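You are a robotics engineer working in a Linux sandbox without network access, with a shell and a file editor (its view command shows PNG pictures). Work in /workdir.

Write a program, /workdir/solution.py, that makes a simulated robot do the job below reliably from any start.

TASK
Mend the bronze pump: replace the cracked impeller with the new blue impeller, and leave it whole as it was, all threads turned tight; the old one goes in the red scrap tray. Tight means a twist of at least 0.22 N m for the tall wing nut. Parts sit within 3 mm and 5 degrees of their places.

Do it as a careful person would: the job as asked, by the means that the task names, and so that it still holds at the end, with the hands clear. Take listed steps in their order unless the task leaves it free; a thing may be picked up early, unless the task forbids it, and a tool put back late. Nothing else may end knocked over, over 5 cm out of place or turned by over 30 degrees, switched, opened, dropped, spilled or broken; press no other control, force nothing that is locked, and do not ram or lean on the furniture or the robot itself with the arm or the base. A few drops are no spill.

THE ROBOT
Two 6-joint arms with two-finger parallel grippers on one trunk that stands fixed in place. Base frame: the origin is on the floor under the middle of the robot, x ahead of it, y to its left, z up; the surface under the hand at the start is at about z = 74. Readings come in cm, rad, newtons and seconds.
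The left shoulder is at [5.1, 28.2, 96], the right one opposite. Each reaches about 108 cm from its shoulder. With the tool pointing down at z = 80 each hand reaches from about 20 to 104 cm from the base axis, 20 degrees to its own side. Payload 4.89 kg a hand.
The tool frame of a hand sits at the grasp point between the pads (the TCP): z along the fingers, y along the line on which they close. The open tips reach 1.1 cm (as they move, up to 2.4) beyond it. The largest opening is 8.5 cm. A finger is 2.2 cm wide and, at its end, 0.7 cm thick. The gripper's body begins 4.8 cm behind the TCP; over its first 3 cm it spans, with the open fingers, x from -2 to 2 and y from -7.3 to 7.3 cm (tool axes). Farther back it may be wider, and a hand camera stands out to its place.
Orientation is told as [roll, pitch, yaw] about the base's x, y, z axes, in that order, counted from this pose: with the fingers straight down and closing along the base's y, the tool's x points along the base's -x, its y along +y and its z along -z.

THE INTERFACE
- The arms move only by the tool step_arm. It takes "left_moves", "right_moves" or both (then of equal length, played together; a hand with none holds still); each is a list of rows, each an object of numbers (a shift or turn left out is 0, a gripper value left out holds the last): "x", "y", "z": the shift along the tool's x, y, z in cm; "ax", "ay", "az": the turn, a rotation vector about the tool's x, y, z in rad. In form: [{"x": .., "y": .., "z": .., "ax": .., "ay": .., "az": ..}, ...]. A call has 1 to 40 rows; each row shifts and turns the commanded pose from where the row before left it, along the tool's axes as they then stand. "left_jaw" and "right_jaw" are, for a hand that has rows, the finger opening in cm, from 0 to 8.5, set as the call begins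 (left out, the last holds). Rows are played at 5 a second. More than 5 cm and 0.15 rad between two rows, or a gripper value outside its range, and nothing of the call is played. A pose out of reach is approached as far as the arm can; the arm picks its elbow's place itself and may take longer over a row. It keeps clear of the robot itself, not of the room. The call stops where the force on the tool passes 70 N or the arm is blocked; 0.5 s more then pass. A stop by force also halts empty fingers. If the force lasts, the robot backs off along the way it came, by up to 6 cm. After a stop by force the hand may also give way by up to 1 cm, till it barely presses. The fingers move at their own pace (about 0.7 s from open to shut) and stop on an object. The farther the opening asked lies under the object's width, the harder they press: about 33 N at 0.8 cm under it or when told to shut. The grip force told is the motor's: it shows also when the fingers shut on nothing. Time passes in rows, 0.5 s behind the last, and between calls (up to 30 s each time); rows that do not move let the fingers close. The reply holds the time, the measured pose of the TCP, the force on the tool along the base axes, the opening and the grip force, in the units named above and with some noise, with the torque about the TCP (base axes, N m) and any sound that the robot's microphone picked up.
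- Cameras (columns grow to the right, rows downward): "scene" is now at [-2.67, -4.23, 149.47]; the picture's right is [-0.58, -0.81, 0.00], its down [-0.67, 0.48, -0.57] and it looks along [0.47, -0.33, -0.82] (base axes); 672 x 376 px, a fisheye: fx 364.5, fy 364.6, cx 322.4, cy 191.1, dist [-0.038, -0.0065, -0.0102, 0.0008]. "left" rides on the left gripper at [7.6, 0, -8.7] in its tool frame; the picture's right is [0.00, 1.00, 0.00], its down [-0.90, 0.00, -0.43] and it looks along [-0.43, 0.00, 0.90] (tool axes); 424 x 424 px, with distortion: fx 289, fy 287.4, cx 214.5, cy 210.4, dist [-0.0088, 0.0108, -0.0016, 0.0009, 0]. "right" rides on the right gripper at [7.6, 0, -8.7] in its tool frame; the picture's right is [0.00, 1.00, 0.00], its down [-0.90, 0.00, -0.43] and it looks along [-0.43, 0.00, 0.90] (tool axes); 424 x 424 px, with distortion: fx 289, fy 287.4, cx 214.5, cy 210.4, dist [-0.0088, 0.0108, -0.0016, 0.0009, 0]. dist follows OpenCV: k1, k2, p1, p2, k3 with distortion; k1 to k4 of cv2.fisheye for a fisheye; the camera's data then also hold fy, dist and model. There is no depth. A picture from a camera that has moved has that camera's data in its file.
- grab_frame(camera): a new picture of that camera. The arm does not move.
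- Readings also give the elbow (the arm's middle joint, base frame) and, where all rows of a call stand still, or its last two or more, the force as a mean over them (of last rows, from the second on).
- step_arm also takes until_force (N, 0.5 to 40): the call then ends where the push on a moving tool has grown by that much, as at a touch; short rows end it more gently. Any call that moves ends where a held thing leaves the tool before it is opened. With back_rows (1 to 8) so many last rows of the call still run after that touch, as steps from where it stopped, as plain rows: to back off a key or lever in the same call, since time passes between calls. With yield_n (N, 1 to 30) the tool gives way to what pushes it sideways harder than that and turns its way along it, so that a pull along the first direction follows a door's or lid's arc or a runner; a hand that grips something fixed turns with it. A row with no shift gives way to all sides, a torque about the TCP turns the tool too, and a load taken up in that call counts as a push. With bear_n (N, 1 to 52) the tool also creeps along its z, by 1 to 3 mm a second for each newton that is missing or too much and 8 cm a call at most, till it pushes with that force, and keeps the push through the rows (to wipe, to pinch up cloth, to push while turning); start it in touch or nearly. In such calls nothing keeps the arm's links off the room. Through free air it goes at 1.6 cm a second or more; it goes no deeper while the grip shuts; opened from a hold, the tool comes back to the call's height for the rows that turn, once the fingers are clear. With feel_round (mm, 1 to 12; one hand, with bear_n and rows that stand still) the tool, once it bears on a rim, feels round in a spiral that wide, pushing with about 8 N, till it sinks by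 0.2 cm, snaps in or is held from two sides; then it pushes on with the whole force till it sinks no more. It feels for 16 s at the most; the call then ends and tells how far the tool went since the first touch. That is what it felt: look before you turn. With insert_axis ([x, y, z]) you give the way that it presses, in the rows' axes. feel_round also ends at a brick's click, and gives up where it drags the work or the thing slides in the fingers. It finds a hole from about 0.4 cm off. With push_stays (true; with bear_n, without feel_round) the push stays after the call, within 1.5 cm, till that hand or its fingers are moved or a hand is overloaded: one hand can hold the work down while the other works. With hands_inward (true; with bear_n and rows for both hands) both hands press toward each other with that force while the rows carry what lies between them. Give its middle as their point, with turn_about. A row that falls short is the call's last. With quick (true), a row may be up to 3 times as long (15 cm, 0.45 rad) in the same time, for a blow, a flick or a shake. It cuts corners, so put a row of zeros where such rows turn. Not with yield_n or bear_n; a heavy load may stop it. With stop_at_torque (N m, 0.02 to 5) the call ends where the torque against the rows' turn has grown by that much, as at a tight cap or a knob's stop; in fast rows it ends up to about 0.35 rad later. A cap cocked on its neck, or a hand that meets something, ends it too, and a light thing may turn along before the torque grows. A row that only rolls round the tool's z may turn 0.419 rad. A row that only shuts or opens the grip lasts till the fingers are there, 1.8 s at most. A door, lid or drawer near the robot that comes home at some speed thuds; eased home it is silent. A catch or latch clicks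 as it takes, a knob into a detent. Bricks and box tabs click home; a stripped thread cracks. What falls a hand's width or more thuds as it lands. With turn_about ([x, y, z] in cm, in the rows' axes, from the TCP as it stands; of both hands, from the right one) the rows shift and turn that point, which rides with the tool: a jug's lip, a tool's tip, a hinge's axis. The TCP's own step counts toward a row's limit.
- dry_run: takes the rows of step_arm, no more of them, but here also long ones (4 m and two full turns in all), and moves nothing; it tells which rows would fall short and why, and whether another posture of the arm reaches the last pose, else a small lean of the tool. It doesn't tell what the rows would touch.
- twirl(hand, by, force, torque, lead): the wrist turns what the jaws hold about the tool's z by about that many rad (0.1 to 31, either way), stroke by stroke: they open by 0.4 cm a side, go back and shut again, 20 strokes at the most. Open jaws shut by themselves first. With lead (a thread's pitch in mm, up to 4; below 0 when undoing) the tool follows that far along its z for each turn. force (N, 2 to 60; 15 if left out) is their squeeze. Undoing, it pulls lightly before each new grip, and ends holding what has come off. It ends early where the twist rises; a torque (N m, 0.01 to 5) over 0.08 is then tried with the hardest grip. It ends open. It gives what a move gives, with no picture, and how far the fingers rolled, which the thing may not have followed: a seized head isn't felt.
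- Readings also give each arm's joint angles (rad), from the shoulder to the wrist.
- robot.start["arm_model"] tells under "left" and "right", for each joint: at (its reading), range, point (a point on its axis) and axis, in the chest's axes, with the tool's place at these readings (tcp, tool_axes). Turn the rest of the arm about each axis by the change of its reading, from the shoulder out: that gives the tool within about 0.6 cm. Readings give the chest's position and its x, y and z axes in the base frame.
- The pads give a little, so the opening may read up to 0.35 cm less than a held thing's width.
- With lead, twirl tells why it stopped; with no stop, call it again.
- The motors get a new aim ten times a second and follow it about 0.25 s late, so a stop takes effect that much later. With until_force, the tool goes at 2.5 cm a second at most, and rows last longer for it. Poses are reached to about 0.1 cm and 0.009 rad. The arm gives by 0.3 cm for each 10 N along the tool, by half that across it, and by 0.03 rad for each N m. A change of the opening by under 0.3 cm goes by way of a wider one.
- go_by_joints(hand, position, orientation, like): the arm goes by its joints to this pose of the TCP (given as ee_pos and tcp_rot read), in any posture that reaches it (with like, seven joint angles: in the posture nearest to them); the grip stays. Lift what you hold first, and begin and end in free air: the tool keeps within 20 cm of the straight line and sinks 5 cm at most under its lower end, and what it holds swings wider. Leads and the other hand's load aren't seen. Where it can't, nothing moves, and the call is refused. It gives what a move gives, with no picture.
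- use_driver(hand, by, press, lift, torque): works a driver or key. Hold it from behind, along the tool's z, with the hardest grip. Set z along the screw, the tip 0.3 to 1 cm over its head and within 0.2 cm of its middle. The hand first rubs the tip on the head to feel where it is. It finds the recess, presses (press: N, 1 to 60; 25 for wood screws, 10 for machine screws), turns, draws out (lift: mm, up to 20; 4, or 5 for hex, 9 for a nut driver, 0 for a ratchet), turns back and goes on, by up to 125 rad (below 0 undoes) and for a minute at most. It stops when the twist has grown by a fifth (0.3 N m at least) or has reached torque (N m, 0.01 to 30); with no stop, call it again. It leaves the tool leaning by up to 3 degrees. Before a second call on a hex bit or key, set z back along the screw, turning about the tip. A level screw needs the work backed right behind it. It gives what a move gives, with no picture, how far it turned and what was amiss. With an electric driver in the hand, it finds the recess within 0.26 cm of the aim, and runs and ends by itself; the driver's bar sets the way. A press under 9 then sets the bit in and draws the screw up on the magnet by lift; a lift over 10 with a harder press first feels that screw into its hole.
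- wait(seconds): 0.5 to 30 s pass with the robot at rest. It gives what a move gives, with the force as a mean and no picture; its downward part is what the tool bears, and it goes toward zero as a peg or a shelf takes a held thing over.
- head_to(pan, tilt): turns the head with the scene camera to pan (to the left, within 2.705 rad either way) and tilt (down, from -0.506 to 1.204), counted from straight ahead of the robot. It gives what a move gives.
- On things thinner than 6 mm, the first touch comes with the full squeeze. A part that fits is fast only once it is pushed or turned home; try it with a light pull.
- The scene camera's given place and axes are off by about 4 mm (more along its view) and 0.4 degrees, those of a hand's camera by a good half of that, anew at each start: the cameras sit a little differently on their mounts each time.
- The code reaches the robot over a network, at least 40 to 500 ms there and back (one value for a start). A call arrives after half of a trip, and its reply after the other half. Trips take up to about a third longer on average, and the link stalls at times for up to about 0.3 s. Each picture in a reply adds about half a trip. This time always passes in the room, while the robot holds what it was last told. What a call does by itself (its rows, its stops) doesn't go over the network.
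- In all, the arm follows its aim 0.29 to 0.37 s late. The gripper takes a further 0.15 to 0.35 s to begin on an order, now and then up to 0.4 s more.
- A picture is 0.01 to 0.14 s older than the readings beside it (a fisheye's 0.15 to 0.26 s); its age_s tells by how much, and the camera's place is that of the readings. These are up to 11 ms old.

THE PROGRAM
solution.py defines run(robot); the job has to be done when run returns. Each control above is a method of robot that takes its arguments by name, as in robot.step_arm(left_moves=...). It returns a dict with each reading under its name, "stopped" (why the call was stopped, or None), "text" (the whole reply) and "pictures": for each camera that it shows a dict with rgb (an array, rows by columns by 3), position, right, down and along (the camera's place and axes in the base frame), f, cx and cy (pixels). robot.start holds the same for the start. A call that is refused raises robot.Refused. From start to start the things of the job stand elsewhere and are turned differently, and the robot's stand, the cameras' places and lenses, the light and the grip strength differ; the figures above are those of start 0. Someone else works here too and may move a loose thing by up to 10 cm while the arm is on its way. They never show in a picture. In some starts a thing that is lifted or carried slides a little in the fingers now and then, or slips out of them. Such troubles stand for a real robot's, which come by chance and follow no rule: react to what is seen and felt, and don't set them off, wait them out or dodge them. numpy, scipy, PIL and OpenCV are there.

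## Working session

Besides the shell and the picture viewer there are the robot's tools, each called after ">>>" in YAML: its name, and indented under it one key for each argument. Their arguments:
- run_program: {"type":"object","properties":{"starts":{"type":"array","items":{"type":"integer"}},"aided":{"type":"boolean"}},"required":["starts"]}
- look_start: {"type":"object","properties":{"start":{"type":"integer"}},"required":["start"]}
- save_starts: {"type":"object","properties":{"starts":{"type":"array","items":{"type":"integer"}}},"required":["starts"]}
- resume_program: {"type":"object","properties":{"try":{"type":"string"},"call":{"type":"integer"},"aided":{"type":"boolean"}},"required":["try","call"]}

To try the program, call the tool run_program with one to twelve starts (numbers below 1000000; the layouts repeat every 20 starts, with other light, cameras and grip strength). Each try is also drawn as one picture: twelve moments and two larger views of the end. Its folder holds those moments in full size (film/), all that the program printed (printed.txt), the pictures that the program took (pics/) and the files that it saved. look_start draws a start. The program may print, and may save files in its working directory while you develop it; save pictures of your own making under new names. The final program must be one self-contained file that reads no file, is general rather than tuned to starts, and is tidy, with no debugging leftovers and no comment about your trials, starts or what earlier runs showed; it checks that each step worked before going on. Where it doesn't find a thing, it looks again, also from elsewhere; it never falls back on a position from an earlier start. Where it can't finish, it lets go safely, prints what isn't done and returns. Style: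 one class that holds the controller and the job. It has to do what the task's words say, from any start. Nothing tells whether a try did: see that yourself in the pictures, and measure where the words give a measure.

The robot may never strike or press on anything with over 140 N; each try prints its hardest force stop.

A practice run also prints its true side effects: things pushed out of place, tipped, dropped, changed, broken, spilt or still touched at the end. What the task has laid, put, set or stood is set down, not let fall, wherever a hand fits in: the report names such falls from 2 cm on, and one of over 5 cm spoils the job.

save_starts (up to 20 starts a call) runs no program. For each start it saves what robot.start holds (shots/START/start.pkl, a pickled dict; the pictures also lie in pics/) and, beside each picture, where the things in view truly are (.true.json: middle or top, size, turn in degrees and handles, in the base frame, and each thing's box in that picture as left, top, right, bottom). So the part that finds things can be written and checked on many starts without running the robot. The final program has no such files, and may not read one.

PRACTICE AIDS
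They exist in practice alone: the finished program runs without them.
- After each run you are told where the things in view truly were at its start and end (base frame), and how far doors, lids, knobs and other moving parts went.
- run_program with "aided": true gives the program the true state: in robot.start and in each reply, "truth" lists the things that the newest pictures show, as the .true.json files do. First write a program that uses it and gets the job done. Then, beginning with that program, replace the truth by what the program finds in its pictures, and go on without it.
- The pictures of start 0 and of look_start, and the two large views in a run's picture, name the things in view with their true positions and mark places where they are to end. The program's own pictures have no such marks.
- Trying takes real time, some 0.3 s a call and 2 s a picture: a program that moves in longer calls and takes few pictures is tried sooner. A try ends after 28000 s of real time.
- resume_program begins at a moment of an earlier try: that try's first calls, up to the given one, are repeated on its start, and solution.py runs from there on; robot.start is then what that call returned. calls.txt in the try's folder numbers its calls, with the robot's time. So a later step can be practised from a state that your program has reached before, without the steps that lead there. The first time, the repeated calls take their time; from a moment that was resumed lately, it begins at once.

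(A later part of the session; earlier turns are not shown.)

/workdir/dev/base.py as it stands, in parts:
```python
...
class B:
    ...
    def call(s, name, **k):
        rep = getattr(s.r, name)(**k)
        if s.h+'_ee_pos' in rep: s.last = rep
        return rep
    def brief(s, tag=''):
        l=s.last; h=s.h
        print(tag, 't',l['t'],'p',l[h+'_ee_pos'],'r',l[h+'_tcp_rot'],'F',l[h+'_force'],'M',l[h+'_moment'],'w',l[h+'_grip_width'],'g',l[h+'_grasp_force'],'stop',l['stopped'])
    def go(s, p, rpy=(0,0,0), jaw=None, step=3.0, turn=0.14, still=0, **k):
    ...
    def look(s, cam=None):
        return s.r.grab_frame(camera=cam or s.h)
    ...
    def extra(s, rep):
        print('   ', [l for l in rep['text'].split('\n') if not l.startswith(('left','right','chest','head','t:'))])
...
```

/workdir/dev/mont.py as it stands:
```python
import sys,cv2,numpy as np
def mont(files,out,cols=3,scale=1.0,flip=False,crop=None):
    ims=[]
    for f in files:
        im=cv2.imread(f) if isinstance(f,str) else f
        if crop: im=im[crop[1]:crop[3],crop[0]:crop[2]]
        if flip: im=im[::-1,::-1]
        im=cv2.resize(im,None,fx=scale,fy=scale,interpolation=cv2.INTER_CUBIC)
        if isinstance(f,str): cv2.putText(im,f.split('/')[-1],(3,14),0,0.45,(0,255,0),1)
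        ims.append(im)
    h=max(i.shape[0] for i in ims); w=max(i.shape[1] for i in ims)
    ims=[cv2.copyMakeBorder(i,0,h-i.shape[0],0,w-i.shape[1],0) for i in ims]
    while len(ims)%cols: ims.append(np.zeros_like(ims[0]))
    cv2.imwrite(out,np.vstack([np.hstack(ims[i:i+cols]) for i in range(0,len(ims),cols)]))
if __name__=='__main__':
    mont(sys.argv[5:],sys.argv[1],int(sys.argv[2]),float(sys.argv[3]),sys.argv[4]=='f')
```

View /workdir/pics/m1.png

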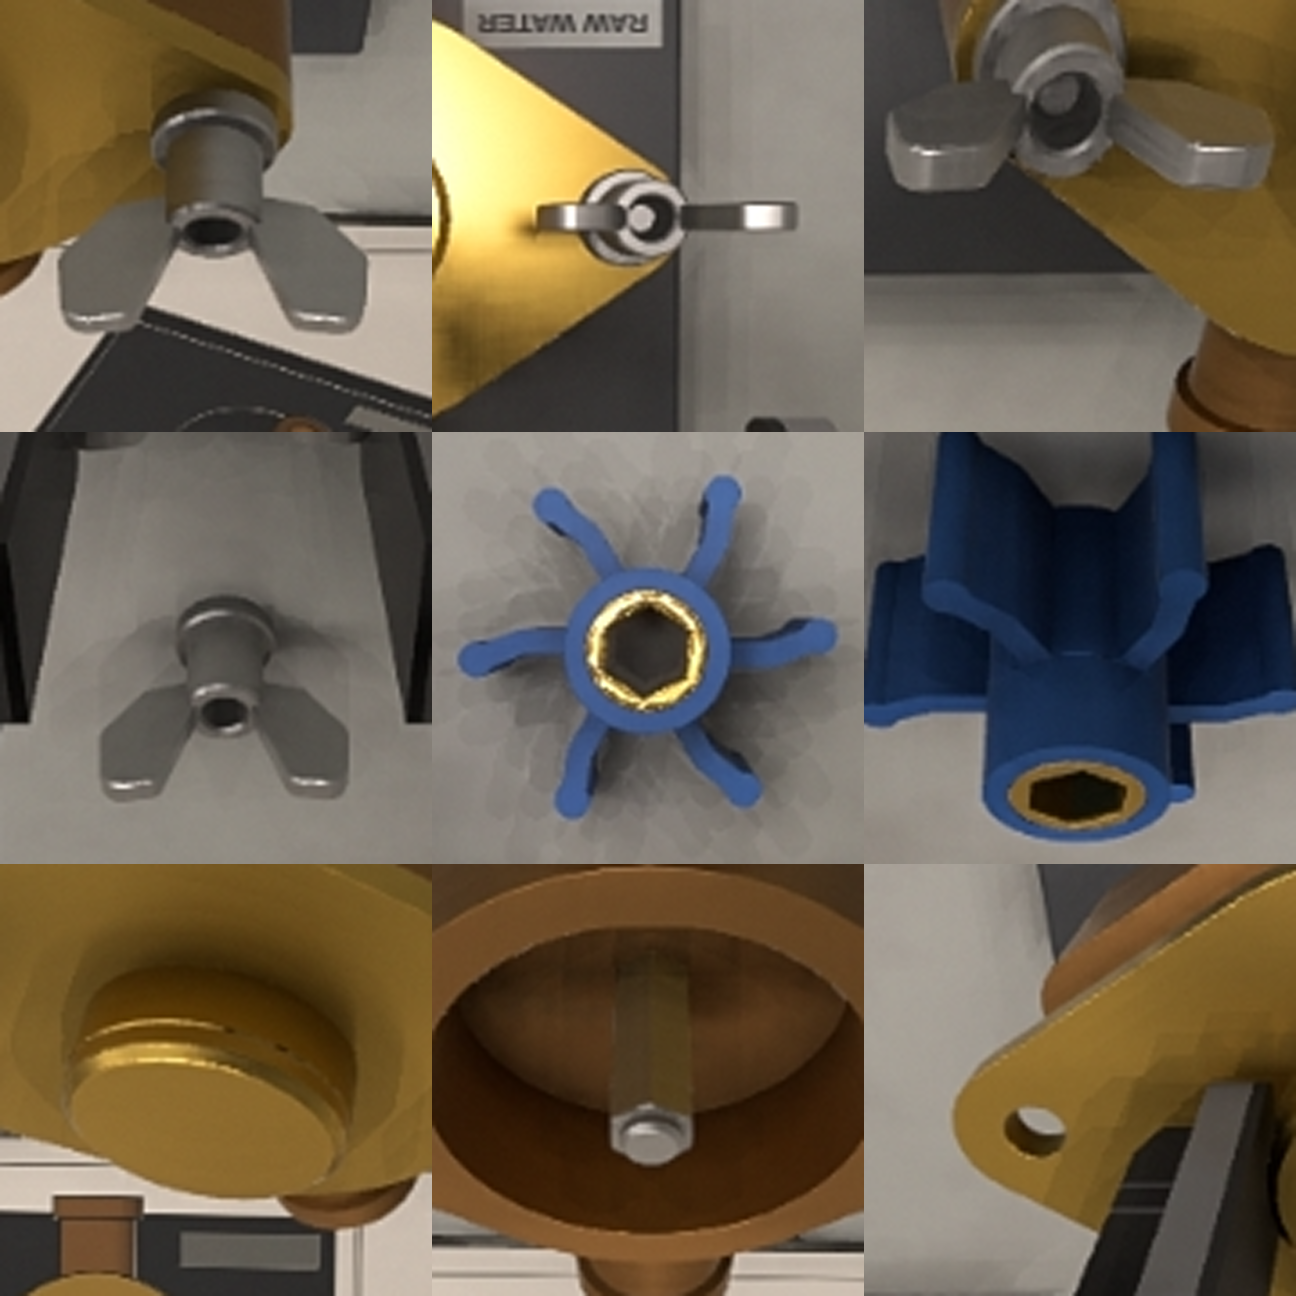

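View /workdir/runs/011_start2/film.png

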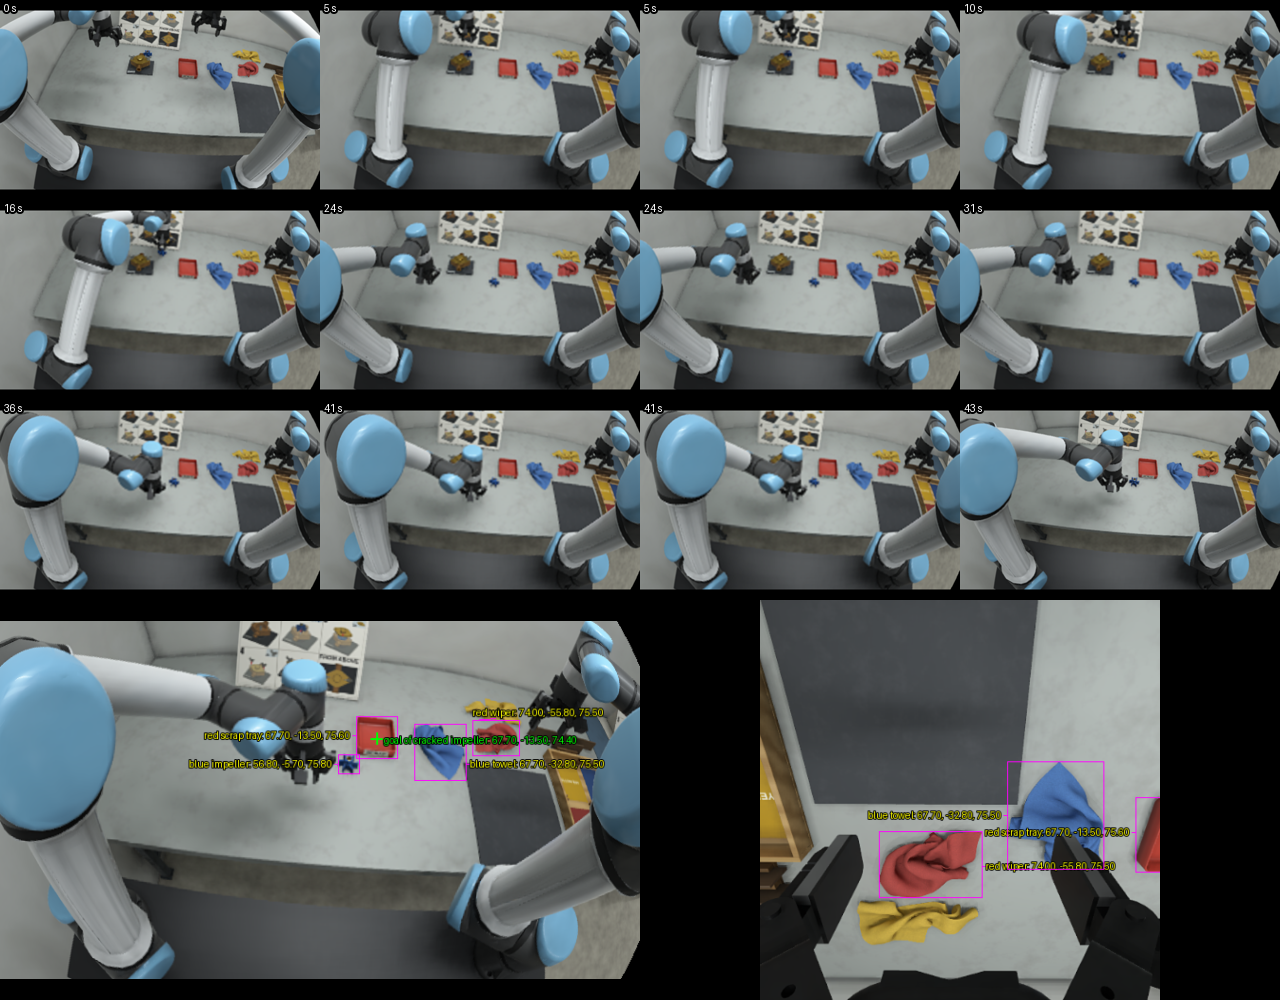

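```bash
cd /workdir; cat > dev/e10.py <<'EOF'
def run(robot):
    b = B(robot)
    b.call('wait',seconds=0.5); b.brief(); b.extra(b.last)
    b.go([77.5,11.1,78.9],step=0.4,until_force=5); b.brief('down'); b.look(); b.look('scene')
    b.go([77.5,11.1,92]); b.go([48,20,92],jaw=3.6); b.go([48,20,84])
    for rpy in [(0,-0.5,0),(0,-0.7,0),(0,-0.9,0),(0,-1.1,0),(0,0.6,0),(0,1.0,0),(0,1.2,0),(0,1.35,0),(0.6,0,0),(0.9,0,0)]:
        b.go([48,20,85],rpy); b.go([48,20,73],rpy,step=0.4,until_force=5); b.brief('touch'); 
        b.go([48,20,85],rpy)
    b.go([48,20,85])
EOF
cat dev/base.py dev/e10.py > solution.py
```

```text
(no output)
```

>>> resume_program:
  try: "011_start2"
  call: 3

```text
start 2: the program ran to its end; ended at 100 s after 38 calls; force stops 0; side effects: none; picture: runs/012_start2/film.png
truly, at the start (base frame, cm): blue impeller middle [77.5, 11.1, 75.8], turned 87.0 degrees; brass cover middle [66.7, 14.0, 81.5], turned -90.0 degrees; tall wing nut middle [66.7, 18.6, 82.5], turned -90.0 degrees; tall wing nut middle [66.7, 9.4, 82.5], turned -90.0 degrees; red scrap tray top [67.7, -13.5, 74.4], turned -90.0 degrees; bronze pump body middle [66.7, 14.0, 78.0], turned -90.0 degrees; red scrap tray middle [67.7, -13.5, 75.6], turned -90.0 degrees; blue towel middle [67.7, -32.8, 75.5], its own corners [[69.5, -26.0, 74.2], [72.7, -33.8, 74.1], [66.1, -41.6, 74.1], [55.4, -35.2, 74.1]], 27% lying open
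truly, at the end (base frame, cm): blue impeller middle [77.4, 2.4, 75.8], turned 86.0 degrees; brass cover middle [66.7, 14.0, 81.5], turned -90.0 degrees; tall wing nut middle [66.7, 18.6, 82.5], turned -91.0 degrees; tall wing nut middle [66.7, 9.4, 82.5], turned -90.0 degrees; red scrap tray top [67.7, -13.5, 74.4], turned -90.0 degrees; bronze pump body middle [66.7, 14.0, 78.0], turned -90.0 degrees; red wiper middle [74.0, -55.8, 75.5], its own corners [[68.2, -46.5, 74.1], [68.8, -55.7, 74.1], [80.8, -60.0, 74.1], [75.8, -49.1, 74.3]], 27% lying open; blue towel middle [67.7, -32.8, 75.5], its own corners [[69.5, -26.0, 74.2], [72.7, -33.8, 74.1], [66.1, -41.6, 74.1], [55.4, -35.2, 74.1]], 27% lying open; red scrap tray middle [67.7, -13.5, 75.6], turned -90.0 degrees
ne, as far along as the tool got
touch t 34.3 p [48.12, 20.08, 76.44] r [0.0, -0.705, 0.0] F [-0.1, 0.4, -0.1] M [0.0, 0.0, -0.02] w 3.64 g 0.3 stop stopped in row 24 (left hand): the force on the tool changed by as much as was asked; the commanded pose now lies on the row's line, as far along as the tool got
touch t 42.5 p [47.96, 19.94, 76.28] r [0.004, -0.899, -0.001] F [0.1, -1.6, 1.4] M [-0.04, -0.04, -0.02] w 3.64 g 0.6 stop stopped in row 24 (left hand): the force on the tool changed by as much as was asked; the commanded pose now lies on the row's line, as far along as the tool got
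touch t 49.8 p [48.07, 20.31, 78.4] r [0.002, -1.102, -0.002] F [-0.5, 0.3, 0.0] M [0.03, 0.0, 0.03] w 3.64 g 0.0 stop stopped in row 19 (left hand): the arm was blocked; the commanded pose is now the measured one
touch t 60.2 p [47.91, 19.89, 76.5] r [0.003, 0.601, 0.003] F [0.2, 0.2, 1.0] M [-0.02, 0.0, 0.01] w 3.64 g 0.0 stop stopped in row 23 (left hand): the force on the tool changed by as much as was asked; the commanded pose now lies on the row's line, as far along as the tool got
touch t 68.8 p [47.93, 20.13, 76.25] r [0.004, 1.003, 0.002] F [0.3, 0.2, 0.9] M [0.0, 0.01, -0.01] w 3.64 g 0.2 stop stopped in row 25 (left hand): the force on the tool changed by as much as was asked; the commanded pose now lies on the row's line, as far along as the tool got
touch t 74.8 p [48.19, 20.03, 81.26] r [-0.007, 1.199, -0.007] F [0.0, -0.5, 0.2] M [0.0, -0.09, 0.01] w 3.64 g 0.0 stop stopped in row 12 (left hand): the force on the tool changed by as much as was asked; the commanded pose now lies on the row's line, as far along as the tool got
touch t 79.1 p [47.84, 19.97, 83.76] r [0.007, 1.344, 0.007] F [-0.4, -0.7, 1.8] M [-0.02, -0.25, 0.02] w 3.64 g 0.1 stop stopped in row 5 (left hand): the force on the tool changed by as much as was asked; the commanded pose now lies on the row's line, as far along as the tool got
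touch t 88.5 p [47.93, 20.01, 77.22] r [0.599, -0.003, -0.005] F [0.3, 0.2, 1.4] M [0.0, -0.02, 0.01] w 3.64 g 0.1 stop stopped in row 22 (left hand): the force on the tool changed by as much as was asked; the commanded pose now lies on the row's line, as far along as the tool got
touch t 96.5 p [48.0, 20.04, 77.38] r [0.902, -0.002, 0.003] F [-1.4, 0.0, 1.8] M [0.05, 0.01, -0.02] w 3.64 g 0.1 stop stopped in row 22 (left hand): the force on the tool changed by as much as was asked; the commanded pose now lies on the row's line, as far along as the tool got
```

```bash
cd /workdir; cut -c1-150 runs/012_start2/printed.txt | head -4; ls runs/012_start2/pics
```

```text
 t 6.5 p [77.4, 11.07, 88.09] r [-0.002, 0.0, 0.0] F [-0.6, -0.1, 0.4] M [0.02, 0.02, 0.04] w 3.64 g 0.2 stop None
    []
down t 11.9 p [77.54, 11.17, 78.9] r [-0.002, 0.002, 0.0] F [1.1, 0.1, 0.4] M [0.01, 0.01, -0.01] w 3.64 g 0.1 stop None
touch t 26.1 p [48.01, 20.16, 76.51] r [0.0, -0.499, 0.0] F [-0.3, 1.2, -0.9] M [0.01, -0.01, 0.03] w 3.64 g 0.1 stop stopped in row 23 (left hand): t
003_left.json
003_left.png
008_left.json
008_left.png
009_scene.json
009_scene.png
```

```bash
cd /workdir; cat > dev/vis.py <<'EOF'
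import numpy as np, cv2, json
from scipy.spatial import ConvexHull
from scipy.spatial.transform import Rotation as Rot
from scipy.optimize import least_squares

def load(png):
    d=json.load(open(png[:-4]+'.json')); d={k:(np.array(v) if isinstance(v,list) else v) for k,v in d.items()}
    d['rgb']=cv2.imread(png)[:,:,::-1].copy(); d['name']=png; return d
def pose(p=(0,0,0), rv=(0,0,0)):
    T=np.eye(4); T[:3,:3]=Rot.from_rotvec(rv).as_matrix(); T[:3,3]=p; return T
def ap(T,P): return P@T[:3,:3].T+T[:3,3]
def view(pic):
    T=np.eye(4); A=np.column_stack([pic['right'],pic['down'],pic['along']]); u,_,vt=np.linalg.svd(A); T[:3,:3]=u@vt; T[:3,3]=pic['position']
    v=dict(pic); v['T']=T
    v['img']=cv2.GaussianBlur(np.log(pic['rgb'].astype(np.float32)+20),(0,0),0.8)
    return v
def proj(v,Q):
    z=np.maximum(Q[...,2],1e-3); x=Q[...,0]/z; y=Q[...,1]/z; k=v['dist']; r2=np.minimum(x*x+y*y,50)
    if v['model']=='fisheye':
        r=np.sqrt(x*x+y*y)+1e-9; t=np.arctan(r); s=t*(1+k[0]*t**2+k[1]*t**4+k[2]*t**6+k[3]*t**8)/r; a,b=x*s,y*s
    else:
        r2=np.minimum(r2,2); s=1+k[0]*r2+k[1]*r2**2+k[4]*r2**3
        a=x*s+2*k[2]*x*y+k[3]*(r2+2*x*x); b=y*s+k[2]*(r2+2*y*y)+2*k[3]*x*y
    return np.stack([v['f']*a+v['cx'],v['fy']*b+v['cy']],-1)
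def ring(r,z,x=0,y=0,n=36,ph=0):
    a=np.arange(n)*2*np.pi/n+ph; return np.column_stack([x+r*np.cos(a),y+r*np.sin(a),np.full(n,float(z))])
def cyl(r,z0,z1,x=0,y=0,n=36,ph=0): return np.vstack([ring(r,z0,x,y,n,ph),ring(r,z1,x,y,n,ph)])
def box(x0,x1,y0,y1,z0,z1): return np.array([[x,y,z] for x in (x0,x1) for y in (y0,y1) for z in (z0,z1)],float)
def model(solids,marks=(),gap=0.15):
    rows=[]; planes=[]
    def edge(a,b,n1,n2,sharp):
        L=np.linalg.norm(b-a); n=max(1,round(L/gap))
        for i in range(n): rows.append(np.r_[a+(b-a)*(i+.5)/n,(b-a)/L,n1,n2,sharp])
    for P in solids:
        h=ConvexHull(P); planes.append(np.unique(h.equations.round(5),axis=0))
        for i,(s,nb) in enumerate(zip(h.simplices,h.neighbors)):
            for k,j in enumerate(nb):
                n1,n2=h.equations[i,:3],h.equations[j,:3]
                if j>i and n1@n2<0.9999:
                    a,b=P[np.delete(s,k)]; edge(a,b,n1,n2,n1@n2<0.7)
    for P,n in marks:
        for a,b in zip(P,np.roll(P,1,0)): edge(a,b,np.array(n,float),np.array(n,float),1)
    return dict(edges=np.array(rows),planes=planes)
def hidden(planes,P,c):
    out=np.zeros(len(P),bool); D=c-P
    for E in planes:
        num=-(P@E[:,:3].T+E[:,3]+0.02); den=D@E[:,:3].T; den[np.abs(den)<1e-9]=1e-9; t=num/den
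        out|=np.maximum(np.where(den<0,t,0).max(1),0)<np.where(den>0,t,1).min(1)
    return out
def visible(m,c):
    E=m['edges']; D=c-E[:,:3]; f1=(D*E[:,6:9]).sum(1)>0; f2=(D*E[:,9:12]).sum(1)>0
    E=E[(f1!=f2)|(f1&(E[:,12]>0))]
    E=E[~hidden(m['planes'],E[:,:3],c)]
    return E[:,:3],E[:,3:6]
def overlay(v,items,cam=np.eye(4),sc=4,crop=None):
    im=cv2.resize(v['rgb'][:,:,::-1],None,fx=sc,fy=sc,interpolation=cv2.INTER_CUBIC); allp=[]
    for m,T in items:
        M=np.linalg.inv(v['T']@cam)@T; P,_=visible(m,np.linalg.inv(M)[:3,3]); uv=proj(v,ap(M,P)); allp.append(uv)
        for u in uv:
            if np.all(np.abs(u)<2000): cv2.circle(im,tuple(np.round(((u+.5)*sc-.5)*16).astype(int)),14,(255,0,255),-1,cv2.LINE_AA,4)
    if crop:
        c=np.clip(np.vstack(allp).mean(0),crop,424-crop).astype(int); im=im[(c[1]-crop)*sc:(c[1]+crop)*sc,(c[0]-crop)*sc:(c[0]+crop)*sc]
    return im
def sample(img,uv):
    sh=uv.shape[:-1]; uv=uv.reshape(-1,uv.shape[-2],2).astype(np.float32)
    return cv2.remap(img,uv[...,0],uv[...,1],cv2.INTER_CUBIC,borderMode=cv2.BORDER_REPLICATE).reshape(sh+img.shape[2:])
def match(v,M,P,D,R):
    uv=proj(v,ap(M,P)); t=proj(v,ap(M,P+0.02*D))-uv; t/=np.linalg.norm(t,axis=1,keepdims=True)+1e-9; n=np.column_stack([-t[:,1],t[:,0]])
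    s=np.arange(-R-1,R+1.01,0.5); q=uv[:,None]+s[None,:,None]*n[:,None]
    prof=sum(sample(v['img'],q+k*t[:,None]) for k in (-1,0,1))/3
    g=np.linalg.norm(prof[:,2:]-prof[:,:-2],axis=2); s=s[1:-1]
    peak=(g[:,1:-1]>=g[:,2:])&(g[:,1:-1]>g[:,:-2]); w=peak*np.minimum(g[:,1:-1],0.4)**0.5*np.exp(-0.5*(s[1:-1]/(0.7*R))**2)
    k=w.argmax(1)+1; i=np.arange(len(P)); a,b,c=g[i,k-1],g[i,k],g[i,k+1]
    off=s[k]+0.25*(a-c)/np.minimum(a-2*b+c,-1e-6)
    ok=(w.max(1)>0)&(b>0.03)&(uv>4).all(1)&(uv<np.array(v['rgb'].shape[1::-1])-5).all(1)
    return ok,uv+off[:,None]*n,n,np.minimum(b/0.12,1)
EOF
cat > dev/fit1.py <<'EOF'
import sys; sys.path.insert(0,'dev')
from vis import *
from mont import mont
def diamond(z0,z1,R=3.6,r=1.0): return np.vstack([cyl(R,z0,z1,n=72),cyl(r,z0,z1,4.6),cyl(r,z0,z1,-4.6)])
def alongy(P,z): return P[:,[0,2,1]]+[0,0,z]
up=(0,0,1)
def pump_s(): return [box(-7.5,7.5,-6,6,0,0.8),cyl(2.6,0.8,3.6),diamond(3.6,6.6),alongy(cyl(0.95,-6,6),5.2),alongy(cyl(1.15,5.2,6),5.2),alongy(cyl(1.15,-6,-5.2),5.2),cyl(.3,6.6,8.1,4.6,n=16),cyl(.3,6.6,8.1,-4.6,n=16)]
def cover_s(): return [diamond(0,0.5),cyl(1.65,0.5,1.8)]
def nut_s():
    w=np.array([[.5,.9],[1.25,1.25],[1.8,2.0],[1.75,2.8],[1.05,2.9],[.5,1.7]]); W=np.array([[x,y,z] for x,z in w for y in (-.17,.17)])
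    return [cyl(.8,0,.3,n=24),cyl(.6,.3,1.7,n=24),W,W*[-1,1,1]]
P0=pose((61.7,4,74),(0,0,-np.pi/2))
closed=model(pump_s()+[s+[0,0,6.6] for s in cover_s()]+[s+[x,0,7.1] for s in nut_s() for x in (4.6,-4.6)])
opened=model(pump_s(),[(ring(2.85,6.6,n=72),up)])
cv=model([s+[0,0,6.6] for s in cover_s()][:1])
V=[(view(load(f'runs/002_start0/pics/{n}_left.png')),closed) for n in ('020','022','025','027','030')]+[(view(load(f'runs/008_start0/pics/{n}_left.png')),opened) for n in ('197','199','202','204')]
x=np.zeros(6)
for R in (6,4,3,2,2):
    obs=[]
    for v,m in V:
        M=np.linalg.inv(v['T']@pose(x[:3],x[3:]))@P0; P,D=visible(m,np.linalg.inv(M)[:3,3])
        k=((np.abs(P[:,2]-(7.1 if m is closed else 6.6))<0.01)&(np.hypot(P[:,0],P[:,1])>3.5))|(P[:,2]<0.01); P,D=P[k],D[k]
        ok,q,n,w=match(v,M,P,D,R); obs.append((v,P[ok],q[ok],n[ok],w[ok]))
    f=lambda x: np.concatenate([((proj(v,ap(np.linalg.inv(v['T']@pose(x[:3],x[3:]))@P0,P))-q)*n).sum(1)*w for v,P,q,n,w in obs])
    r=least_squares(f,x,loss='cauchy',f_scale=R/4); x=r.x; print(x.round(4),np.median(np.abs(r.fun)))
np.save('dev/cam0.npy',x)
C=pose(x[:3],x[3:])
mont([overlay(V[i][0],[(V[i][1],P0)],C,3,130) for i in (1,2,4,8)],'pics/m1.png',2)
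EOF
python3 dev/fit1.py
```

```text
[ 0.2711  0.2539  0.5686  0.0183 -0.0126  0.0056] 1.2598876012894469
[ 0.2642  0.153   0.7332  0.0113 -0.0101  0.0025] 0.5936062306517113
[ 1.387e-01  3.930e-02  7.701e-01  3.900e-03 -1.900e-03  6.000e-04] 0.36835272577639655
[ 1.135e-01 -1.020e-02  7.802e-01  6.000e-04 -4.000e-04  3.000e-04] 0.2529997662940294
[ 1.115e-01 -1.630e-02  7.823e-01  1.000e-04 -3.000e-04  1.000e-04] 0.23797966333524137
```

View /workdir/pics/m1.png

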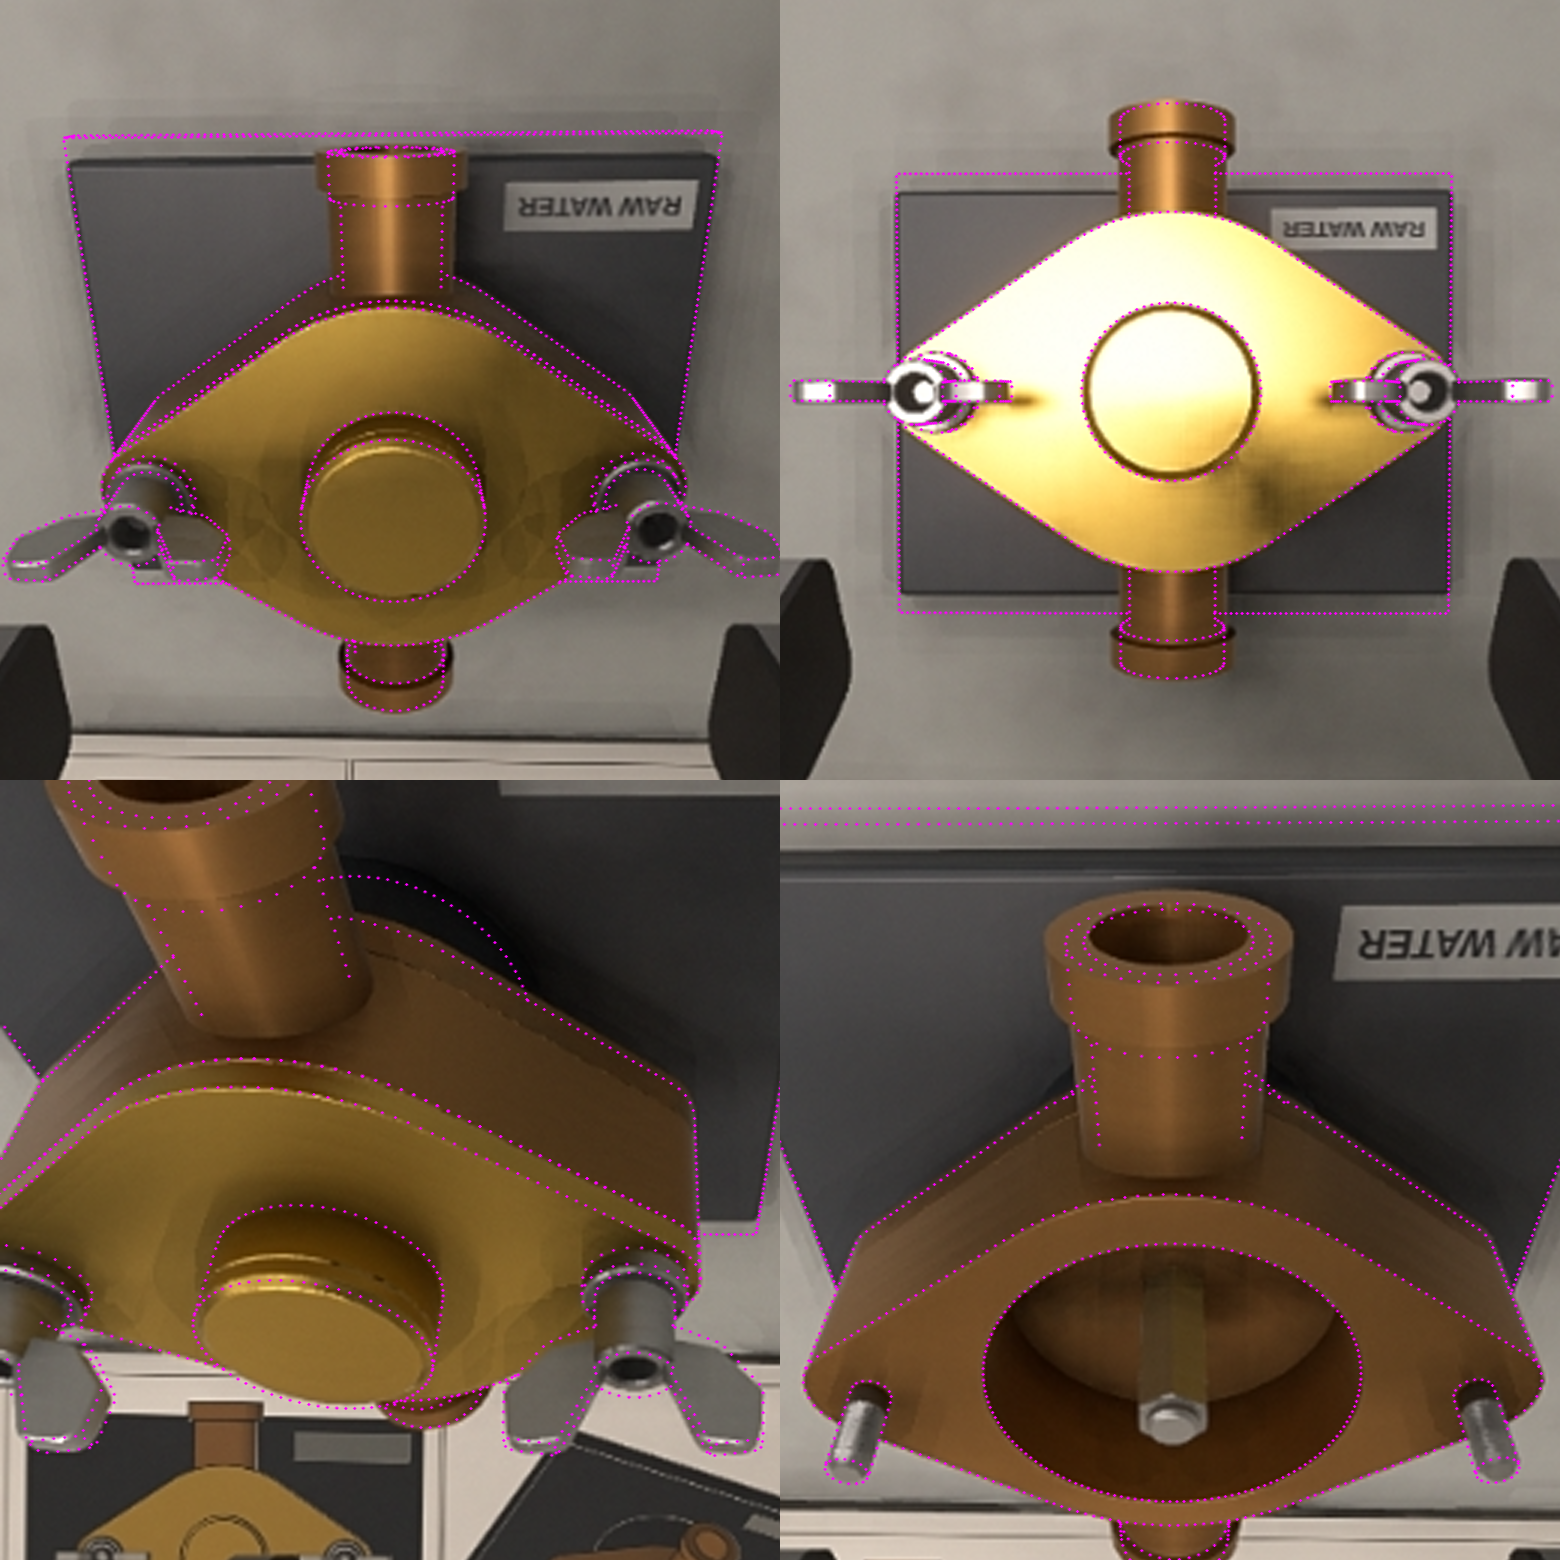

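```bash
cd /workdir && ls . dev runs && cat dev/base.py && cat dev/vis.py
```

```text
.:
dev
pics
runs
shots
solution.py
start0

dev:
base.py
cam0.npy
e1.py
e10.py
e2.py
e3.py
e4.py
e5.py
e6.py
e7.py
e8.py
e9.py
fit1.py
mont.py
vis.py

runs:
002_start0
003_start0
004_start0
005_start0
006_start0
007_start0
008_start0
009_start0
010_start0
011_start1
011_start10
011_start11
011_start12
011_start2
011_start3
011_start4
011_start5
011_start6
011_start7
011_start8
011_start9
012_start2
import numpy as np, cv2
from scipy.spatial.transform import Rotation as Rot
R0 = np.diag([-1., 1., -1.])
def rot(rpy): return Rot.from_euler('xyz', rpy).as_matrix() @ R0
class B:
    def __init__(s, robot):
        s.r = robot; s.last = robot.start; s.h = 'left'
    def pose(s, h=None):
        h = h or s.h
        return np.array(s.last[h+'_ee_pos'], float), rot(s.last[h+'_tcp_rot'])
    def call(s, name, **k):
        rep = getattr(s.r, name)(**k)
        if s.h+'_ee_pos' in rep: s.last = rep
        return rep
    def brief(s, tag=''):
        l=s.last; h=s.h
        print(tag, 't',l['t'],'p',l[h+'_ee_pos'],'r',l[h+'_tcp_rot'],'F',l[h+'_force'],'M',l[h+'_moment'],'w',l[h+'_grip_width'],'g',l[h+'_grasp_force'],'stop',l['stopped'])
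    def go(s, p, rpy=(0,0,0), jaw=None, step=3.0, turn=0.14, still=0, **k):
        p0, Ra = s.pose(); Rb = rot(rpy); p = np.array(p, float)
        rv = Rot.from_matrix(Ra.T @ Rb).as_rotvec()
        n = int(max(1, np.ceil(np.linalg.norm(p-p0)/step), np.ceil(np.linalg.norm(rv)/turn)))
        rows = []; R = Ra
        for i in range(n):
            d = R.T @ (p-p0)/n
            rows.append(dict(x=d[0], y=d[1], z=d[2], ax=rv[0]/n, ay=rv[1]/n, az=rv[2]/n))
            R = R @ Rot.from_rotvec(rv/n).as_matrix()
        rows = [{a: float(b) for a, b in r.items()} for r in rows] + [{'x':0.0}]*still
        while rows:
            kk = dict(k); kk[s.h+'_moves'] = rows[:40]; rows = rows[40:]
            if jaw is not None: kk[s.h+'_jaw'] = jaw
            rep = s.call('step_arm', **kk)
            if rep['stopped']: break
        return rep
    def jaw(s, w, n=3):
        return s.call('step_arm', **{s.h+'_moves':[{'x':0.0}]*n, s.h+'_jaw':w})
    def look(s, cam=None):
        return s.r.grab_frame(camera=cam or s.h)
    def truth(s, rep=None, names=('nut','cover','impeller','pump')):
        rep = rep or s.look()
        for o in rep.get('truth',[]):
            if any(n in o['name'] for n in names): print('     T',o['name'],o['centre'],o['size'],'yaw',o['yaw'],'tilt',o['tilt'],o['foot_top_z'])
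    def extra(s, rep):
        print('   ', [l for l in rep['text'].split('\n') if not l.startswith(('left','right','chest','head','t:'))])
    def rows(s, rows, jaw=None, **k):
        k[s.h+'_moves']=[{a:float(v) for a,v in r.items()} or {'x':0.0} for r in rows]
        if jaw is not None: k[s.h+'_jaw']=jaw
        return s.call('step_arm', **k)
    def yaw_to(s, y, jaw=None):
        d = y - s.last[s.h+'_tcp_rot'][2]
        n = max(1,int(np.ceil(abs(d)/0.41)))
        return s.rows([{'az':-d/n}]*n, jaw)
import numpy as np, cv2, json
from scipy.spatial import ConvexHull
from scipy.spatial.transform import Rotation as Rot
from scipy.optimize import least_squares

def load(png):
    d=json.load(open(png[:-4]+'.json')); d={k:(np.array(v) if isinstance(v,list) else v) for k,v in d.items()}
    d['rgb']=cv2.imread(png)[:,:,::-1].copy(); d['name']=png; return d
def pose(p=(0,0,0), rv=(0,0,0)):
    T=np.eye(4); T[:3,:3]=Rot.from_rotvec(rv).as_matrix(); T[:3,3]=p; return T
def ap(T,P): return P@T[:3,:3].T+T[:3,3]
def view(pic):
    T=np.eye(4); A=np.column_stack([pic['right'],pic['down'],pic['along']]); u,_,vt=np.linalg.svd(A); T[:3,:3]=u@vt; T[:3,3]=pic['position']
    v=dict(pic); v['T']=T
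    v['img']=cv2.GaussianBlur(np.log(pic['rgb'].astype(np.float32)+20),(0,0),0.8)
    return v
def proj(v,Q):
    z=np.maximum(Q[...,2],1e-3); x=Q[...,0]/z; y=Q[...,1]/z; k=v['dist']; r2=np.minimum(x*x+y*y,50)
    if v['model']=='fisheye':
        r=np.sqrt(x*x+y*y)+1e-9; t=np.arctan(r); s=t*(1+k[0]*t**2+k[1]*t**4+k[2]*t**6+k[3]*t**8)/r; a,b=x*s,y*s
    else:
        r2=np.minimum(r2,2); s=1+k[0]*r2+k[1]*r2**2+k[4]*r2**3
        a=x*s+2*k[2]*x*y+k[3]*(r2+2*x*x); b=y*s+k[2]*(r2+2*y*y)+2*k[3]*x*y
    return np.stack([v['f']*a+v['cx'],v['fy']*b+v['cy']],-1)
def ring(r,z,x=0,y=0,n=36,ph=0):
    a=np.arange(n)*2*np.pi/n+ph; return np.column_stack([x+r*np.cos(a),y+r*np.sin(a),np.full(n,float(z))])
def cyl(r,z0,z1,x=0,y=0,n=36,ph=0): return np.vstack([ring(r,z0,x,y,n,ph),ring(r,z1,x,y,n,ph)])
def box(x0,x1,y0,y1,z0,z1): return np.array([[x,y,z] for x in (x0,x1) for y in (y0,y1) for z in (z0,z1)],float)
def model(solids,marks=(),gap=0.15):
    rows=[]; planes=[]
    def edge(a,b,n1,n2,sharp):
        L=np.linalg.norm(b-a); n=max(1,round(L/gap))
        for i in range(n): rows.append(np.r_[a+(b-a)*(i+.5)/n,(b-a)/L,n1,n2,sharp])
    for P in solids:
        h=ConvexHull(P); planes.append(np.unique(h.equations.round(5),axis=0))
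        for i,(s,nb) in enumerate(zip(h.simplices,h.neighbors)):
            for k,j in enumerate(nb):
                n1,n2=h.equations[i,:3],h.equations[j,:3]
                if j>i and n1@n2<0.9999:
                    a,b=P[np.delete(s,k)]; edge(a,b,n1,n2,n1@n2<0.7)
    for P,n in marks:
        for a,b in zip(P,np.roll(P,1,0)): edge(a,b,np.array(n,float),np.array(n,float),1)
    return dict(edges=np.array(rows),planes=planes)
def hidden(planes,P,c):
    out=np.zeros(len(P),bool); D=c-P
    for E in planes:
        num=-(P@E[:,:3].T+E[:,3]+0.02); den=D@E[:,:3].T; den[np.abs(den)<1e-9]=1e-9; t=num/den
        out|=np.maximum(np.where(den<0,t,0).max(1),0)<np.where(den>0,t,1).min(1)
    return out
def visible(m,c):
    E=m['edges']; D=c-E[:,:3]; f1=(D*E[:,6:9]).sum(1)>0; f2=(D*E[:,9:12]).sum(1)>0
    E=E[(f1!=f2)|(f1&(E[:,12]>0))]
    E=E[~hidden(m['planes'],E[:,:3],c)]
    return E[:,:3],E[:,3:6]
def overlay(v,items,cam=np.eye(4),sc=4,crop=None):
    im=cv2.resize(v['rgb'][:,:,::-1],None,fx=sc,fy=sc,interpolation=cv2.INTER_CUBIC); allp=[]
    for m,T in items:
        M=np.linalg.inv(v['T']@cam)@T; P,_=visible(m,np.linalg.inv(M)[:3,3]); uv=proj(v,ap(M,P)); allp.append(uv)
        for u in uv:
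            if np.all(np.abs(u)<2000): cv2.circle(im,tuple(np.round(((u+.5)*sc-.5)*16).astype(int)),14,(255,0,255),-1,cv2.LINE_AA,4)
    if crop:
        c=np.clip(np.vstack(allp).mean(0),crop,424-crop).astype(int); im=im[(c[1]-crop)*sc:(c[1]+crop)*sc,(c[0]-crop)*sc:(c[0]+crop)*sc]
    return im
def sample(img,uv):
    sh=uv.shape[:-1]; uv=uv.reshape(-1,uv.shape[-2],2).astype(np.float32)
    return cv2.remap(img,uv[...,0],uv[...,1],cv2.INTER_CUBIC,borderMode=cv2.BORDER_REPLICATE).reshape(sh+img.shape[2:])
def match(v,M,P,D,R):
    uv=proj(v,ap(M,P)); t=proj(v,ap(M,P+0.02*D))-uv; t/=np.linalg.norm(t,axis=1,keepdims=True)+1e-9; n=np.column_stack([-t[:,1],t[:,0]])
    s=np.arange(-R-1,R+1.01,0.5); q=uv[:,None]+s[None,:,None]*n[:,None]
    prof=sum(sample(v['img'],q+k*t[:,None]) for k in (-1,0,1))/3
    g=np.linalg.norm(prof[:,2:]-prof[:,:-2],axis=2); s=s[1:-1]
    peak=(g[:,1:-1]>=g[:,2:])&(g[:,1:-1]>g[:,:-2]); w=peak*np.minimum(g[:,1:-1],0.4)**0.5*np.exp(-0.5*(s[1:-1]/(0.7*R))**2)
    k=w.argmax(1)+1; i=np.arange(len(P)); a,b,c=g[i,k-1],g[i,k],g[i,k+1]
    off=s[k]+0.25*(a-c)/np.minimum(a-2*b+c,-1e-6)
    ok=(w.max(1)>0)&(b>0.03)&(uv>4).all(1)&(uv<np.array(v['rgb'].shape[1::-1])-5).all(1)
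    return ok,uv+off[:,None]*n,n,np.minimum(b/0.12,1)
```

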